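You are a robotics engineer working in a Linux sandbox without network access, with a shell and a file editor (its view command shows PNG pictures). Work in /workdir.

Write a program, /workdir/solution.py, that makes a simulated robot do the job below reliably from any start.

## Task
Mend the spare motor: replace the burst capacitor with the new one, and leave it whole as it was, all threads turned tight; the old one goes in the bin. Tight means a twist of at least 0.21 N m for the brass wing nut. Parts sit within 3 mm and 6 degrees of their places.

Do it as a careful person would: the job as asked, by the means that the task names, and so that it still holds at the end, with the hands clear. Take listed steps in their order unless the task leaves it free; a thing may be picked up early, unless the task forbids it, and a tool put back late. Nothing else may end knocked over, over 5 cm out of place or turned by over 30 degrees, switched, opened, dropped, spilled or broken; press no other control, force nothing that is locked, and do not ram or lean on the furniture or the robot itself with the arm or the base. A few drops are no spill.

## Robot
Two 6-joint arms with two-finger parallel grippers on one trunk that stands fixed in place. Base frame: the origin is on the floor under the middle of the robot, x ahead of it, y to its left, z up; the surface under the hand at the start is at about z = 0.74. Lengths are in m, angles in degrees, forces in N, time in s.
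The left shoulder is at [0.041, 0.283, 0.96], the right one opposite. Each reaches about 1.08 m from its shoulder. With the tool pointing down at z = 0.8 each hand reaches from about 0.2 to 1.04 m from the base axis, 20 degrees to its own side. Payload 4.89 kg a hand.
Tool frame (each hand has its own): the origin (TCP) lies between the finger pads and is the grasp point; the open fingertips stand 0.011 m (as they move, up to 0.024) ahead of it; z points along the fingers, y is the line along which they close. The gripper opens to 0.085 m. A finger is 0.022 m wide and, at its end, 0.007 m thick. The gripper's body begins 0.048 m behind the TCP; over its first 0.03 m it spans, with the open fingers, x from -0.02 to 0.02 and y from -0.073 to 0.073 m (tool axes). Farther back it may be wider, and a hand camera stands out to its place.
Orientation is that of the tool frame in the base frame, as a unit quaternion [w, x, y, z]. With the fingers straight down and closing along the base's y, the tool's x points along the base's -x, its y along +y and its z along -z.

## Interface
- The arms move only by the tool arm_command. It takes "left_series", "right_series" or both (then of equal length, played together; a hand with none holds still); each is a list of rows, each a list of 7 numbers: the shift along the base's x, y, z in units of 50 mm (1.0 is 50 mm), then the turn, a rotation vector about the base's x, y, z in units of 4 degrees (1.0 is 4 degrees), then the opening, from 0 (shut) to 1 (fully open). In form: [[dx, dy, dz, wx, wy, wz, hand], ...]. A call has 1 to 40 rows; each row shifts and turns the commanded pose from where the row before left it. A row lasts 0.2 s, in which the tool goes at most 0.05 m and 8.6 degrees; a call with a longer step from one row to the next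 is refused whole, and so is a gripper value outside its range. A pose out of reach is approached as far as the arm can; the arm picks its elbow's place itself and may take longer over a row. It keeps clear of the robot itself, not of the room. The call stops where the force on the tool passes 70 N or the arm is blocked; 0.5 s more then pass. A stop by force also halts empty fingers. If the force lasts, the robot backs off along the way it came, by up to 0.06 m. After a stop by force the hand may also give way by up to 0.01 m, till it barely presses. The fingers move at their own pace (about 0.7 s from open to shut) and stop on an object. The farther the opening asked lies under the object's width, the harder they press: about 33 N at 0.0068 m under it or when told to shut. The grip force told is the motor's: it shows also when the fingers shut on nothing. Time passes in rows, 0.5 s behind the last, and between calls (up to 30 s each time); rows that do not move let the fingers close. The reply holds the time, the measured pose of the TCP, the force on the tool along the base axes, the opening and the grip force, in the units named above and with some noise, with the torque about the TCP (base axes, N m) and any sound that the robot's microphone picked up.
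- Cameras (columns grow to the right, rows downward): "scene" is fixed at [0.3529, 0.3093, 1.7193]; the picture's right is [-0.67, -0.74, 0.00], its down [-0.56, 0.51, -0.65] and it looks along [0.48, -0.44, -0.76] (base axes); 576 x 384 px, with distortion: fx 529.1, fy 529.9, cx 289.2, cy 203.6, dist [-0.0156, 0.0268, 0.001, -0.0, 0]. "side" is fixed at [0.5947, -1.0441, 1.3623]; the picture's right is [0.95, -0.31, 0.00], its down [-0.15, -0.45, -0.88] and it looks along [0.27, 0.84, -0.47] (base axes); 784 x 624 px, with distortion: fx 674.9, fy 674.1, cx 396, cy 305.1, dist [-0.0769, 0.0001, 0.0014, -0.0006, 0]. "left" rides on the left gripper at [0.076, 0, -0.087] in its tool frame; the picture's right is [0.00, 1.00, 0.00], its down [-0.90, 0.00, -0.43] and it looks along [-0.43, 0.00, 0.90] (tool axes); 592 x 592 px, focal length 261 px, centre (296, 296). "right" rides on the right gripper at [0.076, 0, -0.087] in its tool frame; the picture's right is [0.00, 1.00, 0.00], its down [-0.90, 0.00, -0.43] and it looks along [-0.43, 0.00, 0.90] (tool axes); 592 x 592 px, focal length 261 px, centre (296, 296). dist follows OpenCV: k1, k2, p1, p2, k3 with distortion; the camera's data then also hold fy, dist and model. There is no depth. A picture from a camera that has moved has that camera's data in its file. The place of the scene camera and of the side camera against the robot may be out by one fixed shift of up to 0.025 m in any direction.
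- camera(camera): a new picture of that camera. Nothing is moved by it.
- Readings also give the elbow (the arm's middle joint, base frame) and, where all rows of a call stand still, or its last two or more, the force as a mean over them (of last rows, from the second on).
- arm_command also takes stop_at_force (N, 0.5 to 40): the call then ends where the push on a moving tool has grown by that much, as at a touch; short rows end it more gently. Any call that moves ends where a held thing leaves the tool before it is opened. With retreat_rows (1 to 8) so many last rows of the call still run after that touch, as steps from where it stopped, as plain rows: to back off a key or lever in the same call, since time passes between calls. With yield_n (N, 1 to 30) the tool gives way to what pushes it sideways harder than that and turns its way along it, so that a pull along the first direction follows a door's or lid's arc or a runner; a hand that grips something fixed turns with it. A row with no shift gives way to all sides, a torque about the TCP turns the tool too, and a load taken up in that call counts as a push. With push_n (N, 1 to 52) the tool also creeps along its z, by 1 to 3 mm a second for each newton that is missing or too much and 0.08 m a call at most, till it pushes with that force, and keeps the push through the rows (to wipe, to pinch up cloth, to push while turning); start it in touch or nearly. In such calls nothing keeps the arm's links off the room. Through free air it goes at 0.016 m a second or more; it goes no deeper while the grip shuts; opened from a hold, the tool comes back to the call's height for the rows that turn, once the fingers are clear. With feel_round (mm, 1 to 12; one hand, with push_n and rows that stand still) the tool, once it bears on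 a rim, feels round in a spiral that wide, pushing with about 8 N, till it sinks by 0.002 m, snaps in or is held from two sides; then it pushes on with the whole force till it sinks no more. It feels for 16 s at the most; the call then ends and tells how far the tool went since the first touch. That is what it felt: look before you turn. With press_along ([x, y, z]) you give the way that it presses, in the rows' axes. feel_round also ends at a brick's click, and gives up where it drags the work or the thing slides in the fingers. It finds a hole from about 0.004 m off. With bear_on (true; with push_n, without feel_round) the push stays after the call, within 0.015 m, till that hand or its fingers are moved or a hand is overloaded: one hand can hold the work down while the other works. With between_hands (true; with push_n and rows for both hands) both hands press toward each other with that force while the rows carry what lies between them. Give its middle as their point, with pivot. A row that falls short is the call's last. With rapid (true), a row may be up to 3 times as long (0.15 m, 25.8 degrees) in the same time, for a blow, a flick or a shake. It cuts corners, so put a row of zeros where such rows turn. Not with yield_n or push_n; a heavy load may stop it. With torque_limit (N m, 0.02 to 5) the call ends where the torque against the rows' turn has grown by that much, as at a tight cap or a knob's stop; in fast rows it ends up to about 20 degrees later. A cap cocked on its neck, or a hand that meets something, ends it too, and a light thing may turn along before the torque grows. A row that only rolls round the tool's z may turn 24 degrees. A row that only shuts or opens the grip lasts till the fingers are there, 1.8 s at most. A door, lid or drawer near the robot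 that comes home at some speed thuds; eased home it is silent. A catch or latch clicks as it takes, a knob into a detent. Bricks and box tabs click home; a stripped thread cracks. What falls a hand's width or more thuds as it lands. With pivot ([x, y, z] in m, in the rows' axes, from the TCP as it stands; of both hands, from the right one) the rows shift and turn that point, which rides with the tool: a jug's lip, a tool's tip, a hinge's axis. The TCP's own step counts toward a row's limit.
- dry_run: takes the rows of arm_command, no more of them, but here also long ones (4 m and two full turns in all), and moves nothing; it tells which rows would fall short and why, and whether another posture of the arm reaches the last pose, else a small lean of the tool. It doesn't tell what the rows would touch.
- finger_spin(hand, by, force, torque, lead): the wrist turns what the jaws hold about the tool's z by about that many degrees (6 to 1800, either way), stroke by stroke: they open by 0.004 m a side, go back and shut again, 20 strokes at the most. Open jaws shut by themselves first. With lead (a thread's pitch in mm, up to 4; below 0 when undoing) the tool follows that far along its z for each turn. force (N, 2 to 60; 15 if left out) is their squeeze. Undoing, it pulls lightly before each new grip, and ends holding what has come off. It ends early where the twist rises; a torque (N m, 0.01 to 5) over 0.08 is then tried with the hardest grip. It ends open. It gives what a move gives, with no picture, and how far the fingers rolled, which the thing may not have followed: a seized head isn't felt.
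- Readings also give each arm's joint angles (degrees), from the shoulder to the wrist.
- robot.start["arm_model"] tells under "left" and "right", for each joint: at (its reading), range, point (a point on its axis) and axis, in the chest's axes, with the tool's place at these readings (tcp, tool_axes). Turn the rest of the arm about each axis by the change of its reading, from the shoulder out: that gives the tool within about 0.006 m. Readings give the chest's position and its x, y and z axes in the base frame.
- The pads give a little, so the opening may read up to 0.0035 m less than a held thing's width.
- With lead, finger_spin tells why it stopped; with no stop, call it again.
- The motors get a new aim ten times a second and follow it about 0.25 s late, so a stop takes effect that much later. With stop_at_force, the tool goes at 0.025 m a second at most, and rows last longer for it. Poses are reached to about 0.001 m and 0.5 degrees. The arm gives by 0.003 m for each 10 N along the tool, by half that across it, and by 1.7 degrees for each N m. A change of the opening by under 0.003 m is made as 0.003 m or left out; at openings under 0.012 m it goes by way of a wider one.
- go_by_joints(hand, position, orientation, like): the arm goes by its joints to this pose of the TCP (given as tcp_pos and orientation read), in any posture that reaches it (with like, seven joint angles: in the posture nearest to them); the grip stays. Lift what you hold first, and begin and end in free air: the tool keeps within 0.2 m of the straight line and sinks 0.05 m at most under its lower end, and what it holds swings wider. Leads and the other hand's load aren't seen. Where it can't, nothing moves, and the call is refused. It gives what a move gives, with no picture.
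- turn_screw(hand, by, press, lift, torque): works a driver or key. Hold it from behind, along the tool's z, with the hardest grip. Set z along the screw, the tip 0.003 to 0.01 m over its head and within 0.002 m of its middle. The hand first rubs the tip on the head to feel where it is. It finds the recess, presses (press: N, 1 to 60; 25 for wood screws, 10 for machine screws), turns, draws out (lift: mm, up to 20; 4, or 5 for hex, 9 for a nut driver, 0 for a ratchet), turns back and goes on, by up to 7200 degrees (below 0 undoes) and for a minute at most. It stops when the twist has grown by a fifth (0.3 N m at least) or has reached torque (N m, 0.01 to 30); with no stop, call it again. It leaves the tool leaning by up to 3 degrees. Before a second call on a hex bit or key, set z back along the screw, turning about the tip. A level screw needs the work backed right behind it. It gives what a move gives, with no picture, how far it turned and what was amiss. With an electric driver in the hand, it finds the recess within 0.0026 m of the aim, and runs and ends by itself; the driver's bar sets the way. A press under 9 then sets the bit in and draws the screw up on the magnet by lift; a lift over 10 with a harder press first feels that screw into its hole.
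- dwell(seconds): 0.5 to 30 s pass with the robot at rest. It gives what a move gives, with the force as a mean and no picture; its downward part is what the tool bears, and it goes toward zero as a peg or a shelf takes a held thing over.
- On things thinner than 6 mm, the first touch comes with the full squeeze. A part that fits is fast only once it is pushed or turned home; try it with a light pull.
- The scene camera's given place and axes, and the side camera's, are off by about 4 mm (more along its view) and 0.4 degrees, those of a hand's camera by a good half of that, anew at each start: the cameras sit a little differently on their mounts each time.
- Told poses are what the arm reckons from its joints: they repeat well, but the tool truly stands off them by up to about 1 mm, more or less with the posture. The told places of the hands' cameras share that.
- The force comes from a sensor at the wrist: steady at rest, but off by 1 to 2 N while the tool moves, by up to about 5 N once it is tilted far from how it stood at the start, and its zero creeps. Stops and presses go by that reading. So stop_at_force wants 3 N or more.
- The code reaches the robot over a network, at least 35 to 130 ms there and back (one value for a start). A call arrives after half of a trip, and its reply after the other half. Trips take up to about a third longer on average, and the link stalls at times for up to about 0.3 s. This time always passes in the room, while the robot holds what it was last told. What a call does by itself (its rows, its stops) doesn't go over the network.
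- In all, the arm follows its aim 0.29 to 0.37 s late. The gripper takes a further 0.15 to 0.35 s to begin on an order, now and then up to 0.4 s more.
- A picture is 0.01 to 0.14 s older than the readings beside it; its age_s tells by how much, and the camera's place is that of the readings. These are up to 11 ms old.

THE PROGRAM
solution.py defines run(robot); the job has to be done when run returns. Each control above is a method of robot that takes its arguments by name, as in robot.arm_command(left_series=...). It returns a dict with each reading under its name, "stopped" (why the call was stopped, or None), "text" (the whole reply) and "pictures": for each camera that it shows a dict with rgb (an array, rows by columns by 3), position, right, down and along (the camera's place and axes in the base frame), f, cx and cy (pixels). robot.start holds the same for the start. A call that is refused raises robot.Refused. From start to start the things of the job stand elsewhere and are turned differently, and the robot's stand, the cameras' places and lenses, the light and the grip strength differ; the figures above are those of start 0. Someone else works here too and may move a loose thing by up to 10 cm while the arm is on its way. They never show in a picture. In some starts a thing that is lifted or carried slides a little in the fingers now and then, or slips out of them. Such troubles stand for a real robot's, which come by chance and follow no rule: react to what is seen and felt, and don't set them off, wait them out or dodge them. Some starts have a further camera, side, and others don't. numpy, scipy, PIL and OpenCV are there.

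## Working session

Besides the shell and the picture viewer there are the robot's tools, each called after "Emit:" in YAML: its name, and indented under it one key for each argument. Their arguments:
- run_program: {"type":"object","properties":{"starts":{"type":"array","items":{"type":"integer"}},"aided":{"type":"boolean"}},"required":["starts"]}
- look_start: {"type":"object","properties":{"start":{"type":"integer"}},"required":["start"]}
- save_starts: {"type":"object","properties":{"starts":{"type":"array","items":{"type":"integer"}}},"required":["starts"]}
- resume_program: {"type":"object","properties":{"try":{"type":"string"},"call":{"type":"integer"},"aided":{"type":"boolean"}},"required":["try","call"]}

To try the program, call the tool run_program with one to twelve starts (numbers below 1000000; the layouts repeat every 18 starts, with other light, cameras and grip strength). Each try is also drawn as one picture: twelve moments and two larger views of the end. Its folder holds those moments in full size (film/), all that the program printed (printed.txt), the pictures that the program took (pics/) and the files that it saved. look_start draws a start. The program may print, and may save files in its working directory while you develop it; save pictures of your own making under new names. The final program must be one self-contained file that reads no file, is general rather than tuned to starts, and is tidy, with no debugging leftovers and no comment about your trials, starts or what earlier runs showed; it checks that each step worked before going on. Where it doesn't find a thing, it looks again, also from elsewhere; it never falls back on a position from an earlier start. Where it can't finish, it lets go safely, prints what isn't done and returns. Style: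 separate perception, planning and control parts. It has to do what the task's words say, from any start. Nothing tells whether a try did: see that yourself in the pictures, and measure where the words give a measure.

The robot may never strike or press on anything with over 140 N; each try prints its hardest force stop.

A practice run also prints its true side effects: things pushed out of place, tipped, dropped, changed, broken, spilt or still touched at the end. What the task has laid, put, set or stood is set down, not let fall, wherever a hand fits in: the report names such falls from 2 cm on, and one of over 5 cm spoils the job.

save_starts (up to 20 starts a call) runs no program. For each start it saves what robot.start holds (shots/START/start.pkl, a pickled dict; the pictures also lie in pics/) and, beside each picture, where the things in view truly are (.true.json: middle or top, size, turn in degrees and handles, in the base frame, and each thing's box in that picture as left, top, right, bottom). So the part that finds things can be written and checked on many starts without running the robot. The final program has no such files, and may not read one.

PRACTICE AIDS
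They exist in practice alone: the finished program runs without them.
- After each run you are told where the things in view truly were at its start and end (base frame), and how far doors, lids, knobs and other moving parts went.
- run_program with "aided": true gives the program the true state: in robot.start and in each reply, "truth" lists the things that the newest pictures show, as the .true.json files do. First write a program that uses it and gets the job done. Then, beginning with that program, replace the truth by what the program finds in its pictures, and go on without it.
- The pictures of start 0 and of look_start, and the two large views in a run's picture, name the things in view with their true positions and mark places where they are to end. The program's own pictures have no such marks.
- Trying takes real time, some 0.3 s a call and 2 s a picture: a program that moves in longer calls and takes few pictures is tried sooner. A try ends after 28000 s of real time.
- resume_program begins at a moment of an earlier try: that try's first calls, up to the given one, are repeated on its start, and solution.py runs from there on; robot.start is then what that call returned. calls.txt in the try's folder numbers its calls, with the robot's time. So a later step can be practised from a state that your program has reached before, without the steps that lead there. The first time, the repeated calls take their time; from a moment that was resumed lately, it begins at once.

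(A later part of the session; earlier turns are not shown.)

```bash
cd /workdir && cat src/e_plan.py
```

```text
# ======================================================================================
# Planning: reach, clearance, grasps and places
# ======================================================================================

FULL_OPENING = 0.085


class Reach:
    """What one arm can reach, from its joint model."""

    def __init__(self, start, side):
        model = start["arm_model"][side]
        point, axis, tcp = np.array(model["point"]), np.array(model["axis"]), np.array(model["tcp"])
        across = axis[1] * np.sign(axis[1][1])
        in_plane = np.eye(3) - np.outer(across, across)
        self.shoulder = np.array(start["chest position"]) + (*point[0][:2], point[1][2])
        self.span = sum(np.linalg.norm(in_plane @ (point[b] - point[a])) for a, b in ((1, 3), (3, 4)))
        back = ((tcp - point[5]) @ axis[6]) * axis[6]
        wrist, self.tool_length = tcp - back, np.linalg.norm(back)
        self.sideways = (wrist - point[0]) @ across
        self.wrist_length = np.linalg.norm(in_plane @ (wrist - point[4]))

    def bearing(self, tool):
        """The direction in which the arm stretches; the wrist's roll is counted from it."""
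        wrist = place(tool) - self.tool_length * tool[:3, 2] - self.shoulder
        return np.degrees(np.arctan2(wrist[1], wrist[0]) - np.arcsin(self.sideways / np.hypot(*wrist[:2])))

    def wrist_joints(self, tool):
        """The places of the wrist's three housings, from the forearm to the hand."""
        left = spin(z=self.bearing(tool))[:3, 1]
        outward = np.cross(tool[:3, 2], left)
        last = place(tool) - self.tool_length * tool[:3, 2]
        middle = last - self.wrist_length * outward / np.linalg.norm(outward)
        return np.array([middle - self.sideways * left, middle, last])

    def spare(self, tool):
        """How much farther the arm could stretch."""
        return self.span - np.linalg.norm(self.wrist_joints(tool)[0] - self.shoulder)

    def wrist_room(self, poses, obstacles):
        """How clear the wrist keeps of the obstacles; 1 is clear enough."""
        return clearance(np.vstack([self.wrist_joints(tool) for tool in poses]), [np.eye(4)], obstacles) / 0.06

    def roll(self, tool):
        return wrap(lean_and_yaw(tool)[1] - self.bearing(tool))

    def allows(self, tool, margin=2 * MM):
        """Whether a pose is in reach, with the camera well clear of the forearm."""
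        sideways = tool[:3, 2] @ spin(z=self.bearing(tool))[:3, 1]
        return self.spare(tool) >= margin and abs(self.roll(tool)) < 165 and abs(sideways) < 0.6

    def eased(self, tool, margin=4 * MM):
        """The pose, with the fingers leaning outward as far as it takes to reach it."""
        left = spin(z=self.bearing(tool))[:3, 1]
        for lean in range(0, 41):
            leaning = pose(place(tool), (spin(*(-lean * left)) @ tool)[:3, :3])
            if self.spare(leaning) >= margin:
                break
        return leaning

    def between(self, a, b, stride, turn):
        """Even steps from one pose to another, rolling the way that the wrist allows."""
        ends = [np.r_[place(p), lean_and_yaw(p)[0], self.bearing(p) + self.roll(p)] for p in (a, b)]
        way = ends[1] - ends[0]
        count = int(np.ceil(max(np.linalg.norm(way[:3]) / stride,
                                (np.linalg.norm(way[3:6]) + abs(way[6])) / turn, 1)))
        states = ends[0] + np.arange(1, count + 1)[:, None] / count * way
        return [pose(s[:3]) @ spin(*s[3:6]) @ spin(z=s[6]) @ FINGERS_DOWN for s in states]


def lean_and_yaw(tool):
    """A tool's orientation as a turn about the vertical and then a lean, a rotation vector."""
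    level = tool @ FINGERS_DOWN
    axis = np.cross([0, 0, 1], level[:3, 2])
    lean = axis / (np.linalg.norm(axis) + 1e-12) * tilt(level)
    return lean, heading(spin(*-lean) @ level)


def tool_down(xyz, yaw=0.0, lean=0.0):
    """Fingers down; at yaw 0 the camera is on the robot's side, and lean points them away from it."""
    return upright(xyz, yaw) @ spin(y=-lean) @ FINGERS_DOWN


def backed_off(tool, distance):
    """A tool's pose, drawn straight up, or back along the fingers if they lean far."""
    return raised(tool, distance) if tilt(tool) > 150 else tool @ shift(z=-distance)


def skin(blocks, step=9 * MM):
    """Points on the surfaces of some blocks."""
    points = []
    for block in blocks:
        axes = [np.linspace(a, b, int(np.ceil(abs(b - a) / step)) + 1) for a, b in zip(block.low, block.high)]
        grid = np.array(list(itertools.product(*axes)))
        if block.is_round:
            middle, radius = (block.low + block.high)[:2] / 2, (block.high - block.low)[0] / 2
            out = grid[:, :2] - middle
            grid[:, :2] = middle + out * np.minimum(1, radius / (np.linalg.norm(out, axis=1, keepdims=True) + 1e-9))
        points.append(grid[block.distance(grid) > -1e-6])
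    return np.vstack(points)


@functools.lru_cache(maxsize=None)
def hand_skin(opening):
    half, tip = opening / 2, finger_tip(opening)
    blocks = [Block((-0.02, -0.04, -0.08), (0.02, 0.04, -0.048)),
              Block.column(0.04, -0.2, -0.075),
              Block((-0.057, -0.02, -0.125), (-0.04, 0.02, -0.085)),
              Block((0.05, -0.025, -0.125), (0.1, 0.025, -0.07))]
    for side in (-1, 1):
        blocks += [Block((-0.011, side * half, tip - 0.038), (0.011, side * (half + 0.008), tip)),
                   Block((-0.008, side * half, tip - 0.038), (0.008, side * (half + 0.015), tip - 0.008)),
                   Block((-0.02, side * half, -0.05), (0.02, side * (half + 0.031), tip - 0.037)),
                   Block((-0.02, side * 0.04, -0.11), (0.02, side * (0.064 + 0.2 * half), -0.048))]
    return skin(blocks)


def clearance(points, poses, obstacles):
    """The least distance between a body, at any of some poses, and the obstacles; up to 6 cm."""
    world = np.vstack([apply(p, points) for p in poses])
    hull = corners(world.min(0), world.max(0))
    least = 0.06
    for where, block in obstacles:
        local = apply(inverse(where), hull)
        if np.maximum(local.min(0) - block.high, block.low - local.max(0)).max() < least:
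            least = min(least, block.distance(apply(inverse(where), world)).min())
    return least


class Bench:
    """Where everything is, as far as is known, and the plans that follow from that."""

    def __init__(self, unit, things):
        self.unit, self.things = unit, things
        self.free_table = None

    @property
    def table_z(self):
        return self.unit[2, 3]

    @property
    def ground(self):
        return [(self.unit, block) for block in GROUND]

    def obstacles(self, without=(), leads=True, ground=True):
        found = [(self.unit, block) for block in MOTOR_BLOCKS + (GROUND if ground else [])]
        if self.free_table:
            found.append((self.free_table.back @ spin(y=34), Block((0, -0.15, 0), (0.3, 0.34, 0.33))))
        for thing in self.things:
            if thing.pose is not None and thing not in without:
                found += [(thing.pose, block) for block in thing.part.blocks]
                if leads and thing.part is TERMINAL and not thing.at_home:
                    found.append((self.unit, lead_block(thing.side)))
        return found

    def surfaces(self, thing):
        """The level tops that a loose thing can rest on, as (pose, block) pairs."""
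        found = self.ground
        for other in self.things:
            if other.pose is not None and other is not thing and thing.part not in (HOOD, BIN):
                if other.part is BIN:
                    found.append((other.pose, Block((-0.07, -0.06, 0), (0.07, 0.06, BIN_FLOOR))))
                elif other.part is HOOD and thing.part is NUT:
                    found.append((other.pose, HOOD.blocks[0]))
                elif other.part is CAPACITOR and thing.part is TERMINAL and other.at_home:
                    found.append((other.pose, CAPACITOR.blocks[0]))
        return found

    def levels(self, thing, point, spans=(0, 0)):
        """The heights of the surfaces within these spans of a point, the highest first."""
        found = set()
        for where, block in self.surfaces(thing):
            local = apply(inverse(where), point)
            if block.distance(np.array([[*local[:2], block.high[2]]]))[0] <= np.hypot(*spans):
                found.add(where[2, 3] + block.high[2])
        return sorted(found, reverse=True) or [self.table_z]

    def can_rest(self, thing, where, level):
        """Whether a pose on that level has a surface under it, and is not taken by something else."""
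        middle = apply(where, middle_of(thing.look))
        return (level in self.levels(thing, middle, (5 * MM, 5 * MM))
                and clearance(middle[None], [np.eye(4)], self.obstacles([thing], leads=False)) > 2 * MM)

    def seat_is_open(self, thing):
        """Whether a thing has a seat, with nothing else on it."""
        return thing.home is not None and not any(
            other is not thing and other.at_home and gap(other.home, thing.home)[0] < 5 * MM for other in self.things)

    def viewpoint(self, reach, target, distance, yaw=0.0, aside=12.0):
        """A clear hand pose that shows the target from that far at least, by that angle off the fingers."""
        for farther in np.arange(0, 0.3, 0.015):
            tool = viewpoint(reach, target, distance + farther, yaw, aside)
            if clearance(hand_skin(FULL_OPENING), [tool], self.obstacles()) > 0.02:
                break
        return tool

    def route(self, reach, start, goal, opening, load=None):
        """Waypoints from one hovering pose to another: up, across and down, clear of everything."""
        body, carried = hand_skin(round(opening, 3)), []
        if load:
            carried = [load.thing]
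            body = np.vstack([body, apply(load.grip, skin(load.thing.part.blocks))])
        obstacles = self.obstacles(carried)
        front = -0.13 * self.unit[:3, 0]
        level = max(start[2, 3], goal[2, 3])
        options = []
        for rise, out, back in itertools.product(np.arange(0, 0.2, 0.02), (0, 1), (0, 1)):
            first, last = (raised(p, level + rise - p[2, 3]) for p in (start, goal))
            stops = [first] + [shift(*front) @ first] * out + [shift(*front) @ last] * back + [last]
            stops = [start] + [reach.eased(p) for p in stops] + [goal]
            leaning = max(gap(stops[1], first)[1], gap(stops[-2], last)[1])
            options.append((rise + 0.07 * (out + back) + 0.004 * leaning, stops))
        at_ends = clearance(body, [start, goal], obstacles)
        best = (-1.0, None)
        for _, stops in sorted(options, key=lambda option: option[0]):
            legs = [reach.between(a, b, 0.012, 8) for a, b in zip(stops, stops[1:])]
            across = sum(legs[1:-1], [stops[1]])
            score = min(clearance(body, across, obstacles) / 0.018, reach.wrist_room(across[::3], obstacles),
                        1 + (clearance(body, legs[0] + legs[-1], obstacles) - min(at_ends - MM, 0.012)) / 0.018)
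            if score >= 1:
                return stops[1:]
            best = max(best, (score, stops[1:]), key=lambda option: option[0])
        if best[0] < 0.3:
            raise Trouble("no clear way for the hand")
        return best[1]

    def in_bin(self, where):
        """Whether a pose lies within the bin's walls."""
        return any((np.abs(apply(inverse(thing.pose), place(where))) < (0.075, 0.065, BIN_HEIGHT)).all()
                   for thing in self.things if thing.part is BIN and thing.pose is not None)

    def is_on_table(self, thing):
        """Whether a thing rests on the table, out of the way of the work on the unit."""
        outline = apply(thing.pose, thing.look.shape.corners)
        near = clearance(outline, [np.eye(4)], [(self.unit, block) for block in (BOARD, TERMINAL_ROOM)])
        return outline[:, 2].min() < self.table_z + 3 * MM and near > 0.01

    def lift(self, thing, where):
        """How far a thing has to rise straight up from that pose to be free."""
        if thing.home is not None and np.hypot(*(where - thing.home)[:2, 3]) < 5 * MM:
            return max(thing.home[2, 3] + thing.part.depth + 6 * MM - where[2, 3], 0.0)
        return BIN_HEIGHT + 6 * MM if self.in_bin(where) else 0.02

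    def grasp_cost(self, reach, thing, grasp, where):
        """How awkward it is to hold a thing so at that place, and to come and go."""
        tool, part = where @ grasp, thing.part
        ends = [tool, raised(tool, self.lift(thing, where))]
        if not reach.allows(ends[0]) or not reach.allows(ends[1], -MM):
            return np.inf
        body, way = hand_skin(part.opening), list(ends)
        if tilt(tool) <= 150:
            way += [backed_off(tool, 0.02), backed_off(tool, 0.04)]
        others = self.obstacles([thing] + [t for t in self.things if t.part is part is TERMINAL], ground=False)
        room, headroom = clearance(body, way, others), clearance(body, [tool], self.ground)
        if room < part.least_room or headroom < 0.5 * MM or reach.wrist_room(way, others + self.ground) < 1:
            return np.inf
        spare = min(reach.spare(p) for p in ends)
        tightness = max(0, 0.015 - room) + max(0, 0.003 - headroom) + max(0, 0.015 - spare) + max(0, 0.15 - spare) / 50
        return tightness / MM + max(0, abs(reach.roll(tool)) - 100) / 20

    def choose_goal(self, reach, thing, grasp, goals, limit=np.inf):
        """The cost and pose of the goal that suits a grasp best. goals are (cost, pose) pairs."""
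        best = (limit, None)
        for cost, goal in sorted(goals, key=lambda option: option[0]):
            if cost < best[0]:
                cost += self.grasp_cost(reach, thing, grasp, goal)
                if cost < best[0]:
                    best = (cost, goal)
        return best

    def choose_grasp(self, reaches, thing, goals):
        """The hand, the grasp and the goal that suit taking an upright thing best; None if none does."""
        where, best = gripped_pose(thing), (np.inf, None)
        for side, reach in reaches.items():
            for cost, grasp in thing.part.grasps():
                if cost < best[0]:
                    cost += self.grasp_cost(reach, thing, grasp, where)
                    extra, goal = self.choose_goal(reach, thing, grasp, goals, best[0] - cost)
                    if goal is not None:
                        best = (cost + extra, (side, grasp, goal))
        return best[1]

    def choose_pinch(self, reaches, thing):
        """The hand and the grasp that get a thing best from how it lies to a free place; None if none does."""
        options = [(cost + min([np.inf] + [extra for extra, _ in releases(thing, grasp)]), grasp)
                   for cost, grasp in pinches(thing)]
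        plans = []
        for cost, grasp in sorted(options, key=lambda option: option[0]):
            if np.isinf(cost) or len(plans) >= 40:
                break
            plans += [(cost + extra, side, grasp) for side, reach in reaches.items()
                      for extra in [self.grasp_cost(reach, thing, grasp, thing.pose)] if extra < np.inf]
        best = (np.inf, None)
        for cost, side, grasp in sorted(plans, key=lambda plan: plan[0])[:12]:
            release = min(extra for extra, _ in releases(thing, grasp))
            extra, where = self.free_place(reaches[side], thing, grasp, best[0] - cost + release)
            if where is not None:
                best = (cost - release + extra, (side, grasp))
        return best[1]

    def free_place(self, reach, thing, grasp, limit=np.inf):
        """The cost and pose of the best place to leave a thing for a while, held with that grasp."""
        best = (limit, None)
        for cost, turn in releases(thing, grasp):
            if thing.part is TERMINAL:
                goals = [(cost + extra, spot @ turn) for extra, spot in self.board_places(thing)]
                best = min(best, self.choose_goal(reach, thing, grasp, goals, best[0]), key=lambda option: option[0])
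                continue
            for yaw in (0, 45, -45, 90, -90, 135, -135):
                turned = spin(z=yaw - lean_and_yaw(turn @ grasp)[1]) @ turn
                awry = abs(yaw) + (thing.part is HOOD) * abs(wrap(heading(turned) - heading(thing.home)))
                top_to_unit = max(0, turned[:3, 2] @ self.unit[:3, 0]) * (tilt(turned) > 65)
                best = self.table_place(reach, thing, grasp, turned, cost + awry / 15 + 20 * top_to_unit, best)
        return best

    def table_place(self, reach, thing, grasp, turn, base_cost, best):
        """The cost and pose of the best place on the table for a thing turned so, if it beats the best so far."""
        outline, body = skin(thing.part.blocks), hand_skin(thing.part.opening)
        others = self.obstacles([thing], ground=False) + self.ground[1:]
        spots = apply(self.unit, grid((0.15, 0.36, 0), 0.012) + (-0.05, -0.06, 0))
        ways = np.linalg.norm(spots - place(thing.home), axis=1)
        for k in np.argsort(ways):
            cost = base_cost + 60 * ways[k]
            if cost >= best[0]:
                break
            if self.free_table.room(spots[k:k + 1]) < 0.02:
                continue
            where = shift(*spots[k]) @ turn
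            tool, border = where @ grasp, self.free_table.room(apply(where, outline))
            way = [tool, raised(tool, 0.05), backed_off(tool, 0.04)]
            cost += 2 * max(0, 0.04 - border) / MM
            if border < 0.012 or cost >= best[0] or not reach.allows(way[1], 0.02):
                continue
            room = clearance(outline, [where], others + [(self.unit, TERMINAL_ROOM)])
            cost += max(0, 0.045 - room) / MM
            if room > 0.012 and cost < best[0] and reach.wrist_room(way, others + self.ground) >= 1:
                hand_room = clearance(body, way, others)
                cost += max(0, 0.035 - hand_room) / MM
                if hand_room > 0.012 and cost < best[0]:
                    best = (cost, where)
        return best

    def board_places(self, terminal):
        """Where a terminal can stand on the board beside its post, turned as its lead wants."""
        return [(cost, self.unit @ shift(x, terminal.side * 0.13, BOARD_TOP) @ spin(z=-15 * terminal.side))
                for cost, x in ((0, 0.015), (3, 0.0), (8, -0.01), (20, -0.025))]

    def lead_route(self, terminal, goal):
        """Poses that take a terminal to over a goal, passing behind the post as its lead does."""
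        start, end = ((inverse(self.unit) @ p)[:2, 3] * (1, terminal.side) for p in (terminal.pose, goal))
        passes = [point for point in ((0.035, 0.03), (0.035, 0.09)) if (point[1] - start[1]) * (point[1] - end[1]) < 0]
        if not passes:
            return []
        return [self.unit @ upright((x, terminal.side * out, TERMINAL_SEAT + np.interp(out, (0.09, 0.13), (0.035, 0.015))),
                                    terminal.side * np.interp(out, (0.03, 0.13), (0, -15)))
                for x, out in [start, *(passes if start[1] < end[1] else passes[::-1]), end]]

    def beneath(self, thing):
        """Where a thing comes to rest if it drops straight down."""
        if thing.at_home:
            return thing.home if thing.part is not NUT else thing.pose
        return upright((*place(thing.pose)[:2], self.levels(thing, place(thing.pose))[0]), heading(thing.pose))


def pinches(thing):
    """(cost, pose of the tool in the part's frame) for the ways to pinch a thing as it lies, with the jaws level."""
    part, where = thing.part, thing.pose
    if tilt(where) > 20:
        yaw, turns = np.degrees(np.arctan2(where[1, 2], where[0, 2])), (0, 180)
    else:
        yaw, turns = heading(where), (0, 180, 90, -90)
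    ways = [(0, point, turn) for point in part.pinches for turn in turns]
    if part is NUT:     # it fits between the jaws whichever way they are turned
        ways += [(60 + abs(wrap(turn, 90)) / 3, middle_of(thing.look), turn) for turn in range(0, 360, 30) if turn not in turns]
    body, own = hand_skin(part.opening), [(np.eye(4), block) for block in part.blocks]
    for (cost, point, turn), lean in itertools.product(ways, range(-70, 71, 10)):
        aim = inverse(where) @ tool_down(apply(where, point), yaw + turn, lean)
        for inset, aside in np.array(list(itertools.product((1.5, 3, 5, 8, 12), (0, 4, -4, 7, -7)))) * MM:
            grasp = aim @ shift(aside, 0, inset - finger_tip(0.6 * part.opening))
            if inset < 2 * part.bite and clearance(body, [grasp], own) > 2 * MM:
                shallow = max(0, 1 - min(inset, 0.011 - abs(aside)) / part.bite)
                yield cost + 12 * shallow + max(0, abs(lean) - 30) / 4, grasp


def releases(thing, grasp):
    """(cost, pose over the origin) for the ways to let go of a thing.

    It is nearly upright if the hand can lean that far, else on its side, and it may have a few
    millimetres to sink where the fingertips come down first.
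    """
    angle, options = tilt(thing.pose), []
    for goal in [*range(0, thing.part.steady + 1, 5), 90, angle]:
        where = resting(thing.look, spin(*tipping_axis(thing.pose) * goal), (0, 0, 0))
        lean = 180 - tilt(where @ grasp)
        sink = max(0, MM - apply(where @ grasp, hand_skin(thing.part.opening))[:, 2].min())
        if goal <= angle and lean < 72 and sink < 8 * MM:
            cost = goal / 3 + 30 * (goal > 65) + 20 * (65 < goal == angle) + max(0, lean - 40) / 4 + 4 * sink / MM
            options.append((cost, raised(where, sink)))
    return options


def gripped_pose(thing):
    """The pose that a thing takes when the jaws close on it: they straighten a leaning terminal."""
    if thing.part is not TERMINAL or thing.at_home or thing.has_fallen:
        return thing.pose
    where, look = thing.pose, thing.look
    turn = pose(rot=where[:3, :3]) @ spin(y=np.degrees(np.arctan2(where[2, 0], where[2, 2])))
    level = apply(where, look.shape.corners)[:, 2].min()
    return resting(look, turn, (*apply(where, middle_of(look))[:2], level))


def has_slid(grip, load):
    """Whether a load lies notably otherwise in the fingers than with that grip."""
    point = (0, 0, load.thing.part.grip_height)
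    return np.linalg.norm(apply(grip, point) - apply(load.grip, point)) > 2.5 * MM or tilt(inverse(grip) @ load.grip) > 4


def rest_pose(reach):
    return tool_down(reach.shoulder + (0.44, -0.09 * np.sign(reach.shoulder[1]), 0.16))


def bin_places(bin_pose):
    """Where a capacitor can stand in the bin, as (cost, pose) pairs."""
    offsets = [(0, 0), (0.025, 0), (-0.025, 0), (0, 0.018), (0, -0.018)]
    return [(150 * np.hypot(x, y) + abs(yaw) / 90, upright(apply(bin_pose, (x, y, BIN_FLOOR)), yaw))
            for x, y in offsets for yaw in (0, 45, -45, 90, -90)]


def viewpoint(reach, target, distance, yaw, aside):
    """A hand pose that shows the target from that far, by that angle off the fingers."""
    tool = tool_down((0, 0, 0), yaw)
    for _ in range(4):
        camera = pose(rot=tool[:3, :3]) @ CAMERA_MOUNT @ spin(x=aside)
        tool = reach.eased(pose(target - apply(camera, (0, 0, distance)), tool[:3, :3]), 0.01)
    return tool
```

```bash
cd /workdir && cat src/f_hand.py src/g_work.py
```

```text
# ======================================================================================
# Control: one hand
# ======================================================================================

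class Hand:
    """Moves one arm and keeps its latest readings."""

    def __init__(self, robot, side):
        self.robot, self.side = robot, side
        self.reach = Reach(robot.start, side)
        self.reading = robot.start
        self.aim = self.pose
        self.opening = FULL_OPENING
        self.mount = CAMERA_MOUNT
        self.load = None
        self.heard = []

    @property
    def pose(self):
        w, x, y, z = self.reading[self.side + "_orientation"]
        return pose(self.reading[self.side + "_tcp_pos"], Rotation.from_quat([x, y, z, w]).as_matrix())

    @property
    def width(self):
        return self.reading[self.side + "_width"]

    @property
    def twist(self):
        return self.reading[self.side + "_moment"][2]

    @property
    def is_empty(self):
        """Whether the jaws have shut on nothing."""
        return self.width < MM

    def holds(self, part):
        return -3 * MM < self.width - part.width < 2 * MM

    def carry(self, thing, grip):
        self.load = Load(thing, grip)
        thing.pose = self.pose @ grip

    def tool_for(self, where):
        """The hand's pose that puts its load there."""
        return where @ inverse(self.load.grip)

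    def look(self):
        picture = self.robot.camera(camera=self.side)["pictures"][self.side]
        axes = np.array([picture["right"], picture["down"], picture["along"]]).T
        turn = Rotation.from_matrix(axes @ CAMERA_MOUNT[:3, :3].T).as_matrix()
        return View(picture, pose(place(self.pose), turn), self.mount, self.width)

    def play(self, steps, rest=0, **options):
        """Run through steps, one a row, then stand for some rows. Returns why it stopped, if it did.

        A step is a pose for the hand or an opening for the jaws.
        """
        steps = list(steps) + [None] * rest
        for start in range(0, len(steps), 40):
            stopped = self._command(steps[start:start + 40], **options)
            if stopped and "left the tool" in stopped:
                self._command([None] * 4)
            if self.load:
                self.carry(*self.load)
                if self.is_empty:
                    raise Trouble(f"the {self.load.thing.name} slipped out of the fingers")
            if stopped:
                return stopped
        return None

    def _command(self, steps, **options):
        rows = [self._row(step) for step in steps]
        self.reading = self.robot.arm_command(**{self.side + "_series": rows}, **options)
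        self.heard += [text[6:].strip() for text in self.reading["text"].split("\n") if text.startswith("heard:")]
        if self.reading["stopped"] or "push_n" in options:
            self.aim = self.pose
        return self.reading["stopped"]

    def _row(self, step):
        before = self.aim
        if isinstance(step, np.ndarray):
            self.aim = step
        elif step is not None:
            self.opening = step
        turn = Rotation.from_matrix(self.aim[:3, :3] @ before[:3, :3].T).as_rotvec(degrees=True)
        way = (place(self.aim) - place(before)) / 0.05
        return [float(value) for value in (*way, *turn / 4, self.opening / FULL_OPENING)]

    def move(self, *stops, stride=0.012, last_stride=None, rest=2, **options):
        """Go through some poses, by stride a row; last_stride is for the way to the last of them."""
        poses = [self.aim]
        for stop in stops:
            poses += self.reach.between(poses[-1], stop, last_stride if last_stride and stop is stops[-1] else stride, 8)
        return self.play(poses[1:], rest, **options)

    def go(self, *stops, **options):
        """As move, where nothing should stop the hand."""
        stopped = self.move(*stops, **options)
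        if stopped:
            raise Trouble(f"the {self.side} hand was {stopped}")

    def creep(self, target, force=8.0):
        """Go gently to a pose close to other things, and take out what is left of the way."""
        self.go(target, stride=5 * MM, stop_at_force=force)
        for _ in range(2):
            distance, angle = gap(self.pose, target)
            if distance < 0.7 * MM and angle < 0.5:
                break
            self.aim = self.pose
            self.go(target)

    def lower(self, depth, force=4.0):
        """Go straight down until something is touched; tells whether it was."""
        return bool(self.move(raised(self.aim, -depth), stride=3 * MM, rest=0, stop_at_force=force))

    def back_off(self):
        self.aim = self.pose
        self.go(backed_off(self.aim, 0.012), self.reach.eased(backed_off(self.aim, 0.04)), stop_at_force=25)

    def comes_free(self):
        """Whether the load follows a light pull; if it does not, the hand goes back."""
        level = self.pose[2, 3]
        self.move(raised(self.aim, 3 * MM))
        if self.pose[2, 3] - level > 2 * MM:
            return True
        self.play([raised(self.aim, -3 * MM)])
        return False

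    def rolled(self, angle, rate=22.5, pitch=0.0):
        """The steps of a turn about the load's axis, counter-clockwise as seen from above."""
        count = int(np.ceil(abs(angle) / rate))
        axis = shift(*place(self.load.grip)[:2])
        return [raised(self.aim @ axis @ spin(z=-done) @ inverse(axis), done * pitch / 360)
                for done in np.arange(1, count + 1) * angle / count]

    def press(self, force, feel=None):
        """Push straight down; with feel, search that far around for the way in."""
        options = {"feel_round": feel / MM} if feel else {}
        return self.play([], 3 if feel else 10, push_n=force, press_along=[0, 0, -1], **options)

    def set_jaws(self, opening):
        self.play([opening], 1)


# ======================================================================================
# Control: looking for things, taking and placing them
# ======================================================================================

class Worker:
    """Handles the things on the bench, with one hand at a time."""

    def __init__(self, robot):
        self.hands = {side: Hand(robot, side) for side in ("left", "right")}
        self.reaches = {side: hand.reach for side, hand in self.hands.items()}
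        self.hand = self.hands["right"]
        self.bench = None

    # ---- getting about ----

    def use(self, side):
        """Make this the working hand, with the other one out of its way."""
        if side != self.hand.side:
            self.withdraw()
            self.hand = self.hands[side]
        return self.hand

    def use_nearest(self, point):
        return self.use(max(self.reaches, key=lambda side: self.reaches[side].spare(tool_down(point))))

    def withdraw(self):
        goal = rest_pose(self.hand.reach)
        if gap(self.hand.pose, goal)[0] > 0.02:
            self.travel(goal)

    def travel(self, goal, opening=FULL_OPENING):
        """Take the hand, and its load if it has one, to a pose in free air."""
        hand = self.hand
        if gap(hand.aim, hand.pose)[0] > 1.2 * MM:
            hand.aim = hand.pose
        if self.bench is None:
            stops = [goal]
        elif hand.load:
            stops = self.bench.route(hand.reach, hand.aim, goal, hand.width, hand.load)
        else:
            stops = self.bench.route(hand.reach, hand.aim, goal, max(opening, hand.opening))
            hand.opening = opening
        hand.go(*stops, stride=0.025 if hand.load else 0.04, last_stride=0.012 if self.bench else None)

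    # ---- looking ----

    def calibrate(self):
        """Measure how the camera sits on the working hand, against other backgrounds if need be."""
        for yaw in (30, -30, 0):
            mount = find_mount(self.hand.look())
            if mount is not None:
                self.hand.mount = mount
                return
            self.travel(rest_pose(self.hand.reach) @ spin(z=yaw))

    def views_of(self, point, distance, yaws, aside=12.0):
        """Pictures of a point, with the hand turned to each of these yaws."""
        hand, views = self.use_nearest(point), []
        for yaw in yaws:
            self.travel((self.bench.viewpoint if self.bench else viewpoint)(hand.reach, point, distance, yaw, aside))
            views.append(hand.look())
        return views

    def overview(self, yaw=0.0):
        """Pictures of the table around the unit, from high up."""
        spots = ((-0.04, -0.27, 0), (-0.08, -0.08, 0), (-0.08, 0.16, 0), (-0.02, 0.32, 0))
        return [view for spot in apply(self.bench.unit, spots) for view in self.views_of(spot, 0.44, [yaw], 18)]

    def look_around(self, thing):
        """Find a thing roughly, anywhere on the table."""
        for yaw in (0, 60, -60):
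            where = find(thing, self.overview(yaw), self.bench, place(self.bench.unit), (0.3, 0.55))
            if where is not None:
                return where
        raise Trouble(f"the {thing.name} is not to be seen")

    def examine(self, thing):
        """Measure a thing's pose from close by; if it is not where it was, look farther afield."""
        for _ in range(3):
            if thing.pose is None:
                thing.pose = self.look_around(thing)
            top = apply(thing.pose, middle_of(thing.look)) + (0, 0, 0.4 * thing.part.blocks[0].high[2])
            views = self.views_of(top, 0.19, (-70 * thing.side, 0) if thing.part is TERMINAL else (60, -60))
            where = find(thing, views, self.bench, top, (0.015, 0.015))
            if where is not None:
                thing.pose = where
                return self.tell_sides_apart(thing)
            where = find(thing, views, self.bench, top, (0.13, 0.13))
            thing.pose = self.look_around(thing) if where is None else where
        raise Trouble(f"the {thing.name} does not show clearly")

    def tell_sides_apart(self, thing):
        """If a loose thing has its mark on a side, look at that side to learn which way round it is."""
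        mark = thing.look.mark
        if mark is None or thing.at_home:
            return
        x, y, z = thing.pose[:3, :3] @ mark.normal
        if abs(z) < 0.4:
            yaw = wrap(np.degrees(np.arctan2(y, x)), 180)
            view, = self.views_of(apply(thing.pose, middle_of(thing.look)), 0.22, [yaw], -6)
            thing.pose = turned_to_mark(thing.look, view, thing.pose)

    def check_seated(self, thing):
        self.examine(thing)
        if not thing.is_seated:
            raise Trouble(f"the {thing.name} is not down on its seat")

    # ---- taking ----

    def take(self, thing, goals):
        """Grip a thing so that it can go to one of the goals, (cost, pose) pairs. Returns that goal."""
        plan = self.bench.choose_grasp(self.reaches, thing, goals)
        if plan is None:
            raise Trouble(f"no hand can take the {thing.name} there")
        side, grasp, goal = plan
        self.grip(thing, side, grasp, lambda hand: hand.holds(thing.part))
        return goal

    def grip(self, thing, side, grasp, has_it):
        """Close a hand on a thing, after a last look from just above it."""
        hand, part = self.use(side), thing.part
        self.travel(hand.reach.eased(backed_off(gripped_pose(thing) @ grasp, part.hover)), part.opening)
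        thing.astray = True
        if not (thing.at_home and part in (TERMINAL, CAPACITOR)):
            seen = adjusted(thing, [hand.look()], 4 * MM, 6)
            if seen is None:
                raise Trouble(f"the {thing.name} is not where it was")
            thing.pose = seen
        where = gripped_pose(thing)
        hand.go(hand.reach.eased(backed_off(where @ grasp, 0.02), 2 * MM))
        hand.creep(where @ grasp, 6)
        if clearance(hand_skin(part.opening), [where @ grasp], self.bench.ground) < 3 * MM:
            hand.lower(5 * MM)
        hand.set_jaws(0)
        if not has_it(hand):
            hand.set_jaws(part.opening)
            raise Trouble(f"the jaws missed the {thing.name}")
        grip = inverse(hand.pose) @ where
        hand.carry(thing, shift(y=-(grip @ grasp)[1, 3]) @ grip)
        thing.astray = False

    def lift(self):
        """Draw the load straight up until it is free."""
        hand, thing = self.hand, self.hand.load.thing
        goal = hand.reach.eased(raised(hand.aim, self.bench.lift(thing, thing.pose)), MM)
        for _ in range(3):
            hand.go(goal, stride=4 * MM)
            if goal[2, 3] - hand.pose[2, 3] < 3 * MM:
                return
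            hand.aim = hand.pose
        raise Trouble(f"the {thing.name} does not come free")

    # ---- placing ----

    def bring(self, where, height):
        """Carry the load to that height over a pose. Returns a picture taken there."""
        hand, thing = self.hand, self.hand.load.thing
        above = hand.reach.eased(raised(hand.tool_for(where), height + 8 * MM))
        if thing.part is TERMINAL:
            hand.go(*(hand.reach.eased(hand.tool_for(p)) for p in self.bench.lead_route(thing, where)), above)
        else:
            self.travel(above)
        view, grip = hand.look(), hand.load.grip
        hand.carry(thing, held(hand.load, view))
        if has_slid(grip, hand.load) and np.isinf(self.bench.grasp_cost(hand.reach, thing, inverse(hand.load.grip), where)):
            raise Trouble(f"the {thing.name} slid in the fingers")
        hand.creep(raised(hand.tool_for(where), height))
        return view

    def let_go(self):
        thing, self.hand.load = self.hand.load.thing, None
        self.hand.set_jaws(thing.part.opening)
        self.hand.back_off()

    def set_down(self, where):
        thing = self.hand.load.thing
        self.bring(where, 0.015)
        if not self.hand.lower(0.032):
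            raise Trouble(f"the {thing.name} did not come down on its place")
        self.let_go()
        thing.pose, thing.astray = raised(thing.pose, where[2, 3] - thing.pose[2, 3]), tilt(where) > 1

    def park(self):
        """Set the load down on a free place, as nearly upright as the hand can turn it."""
        thing, grip = self.hand.load
        where = self.bench.free_place(self.hand.reach, thing, inverse(grip))[1]
        if where is None:
            raise Trouble(f"there is no free place for the {thing.name}")
        self.set_down(where)

    def move_aside(self, thing):
        """Take a thing as it lies, and park it."""
        plan = self.bench.choose_pinch(self.reaches, thing)
        if plan is None:
            raise Trouble(f"no hand can get at the {thing.name}")
        self.grip(thing, *plan, lambda hand: not hand.is_empty)
        self.lift()
        self.park()

    def make_ready(self, thing, goals):
        """Examine a thing, and see to it that it stands where a hand can take it to one of the goals."""
        for _ in range(5):
            self.examine(thing)
            if thing.at_home or not thing.has_fallen and self.bench.choose_grasp(self.reaches, thing, goals):
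                return
            self.move_aside(thing)
        raise Trouble(f"the {thing.name} does not stay upright")

    def insert(self, seat, force, turns=(0, 0, 0)):
        """Lower the load onto its seat, feeling for the way in; each new try is turned as given."""
        hand, thing = self.hand, self.hand.load.thing
        for turn in turns:
            self.lift()
            self.bring(seat @ spin(z=turn), thing.part.depth + 5 * MM)
            hand.lower(thing.height + 3 * MM, force)
            if not thing.has_entered:
                hand.press(8, feel=4 * MM)
                hand.lower(thing.height + 3 * MM, force)
            if thing.has_entered:
                return
        raise Trouble(f"the {thing.name} did not find its seat")

    # ---- after a trouble ----

    def recover(self):
        """Get the working hand empty and into free air, setting down what it still holds."""
        hand = self.hand
        hand.aim = hand.pose
        if hand.load and hand.is_empty:
            thing, hand.load = hand.load.thing, None
            thing.pose, thing.astray = self.bench.beneath(thing), True
        if not hand.load:
            hand.back_off()
        elif hand.load.thing.has_entered:
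            self.let_go()
        else:
            self.lift()
            hand.carry(hand.load.thing, held(hand.load, hand.look()))
            self.park()

    def leave(self):
        """Take the hand clear; a load that found no place is first lowered onto what is beneath it."""
        if self.hand.load and not self.hand.is_empty:
            self.hand.lower(self.hand.pose[2, 3] - self.bench.table_z)
            self.let_go()
        else:
            self.recover()
        self.withdraw()
```

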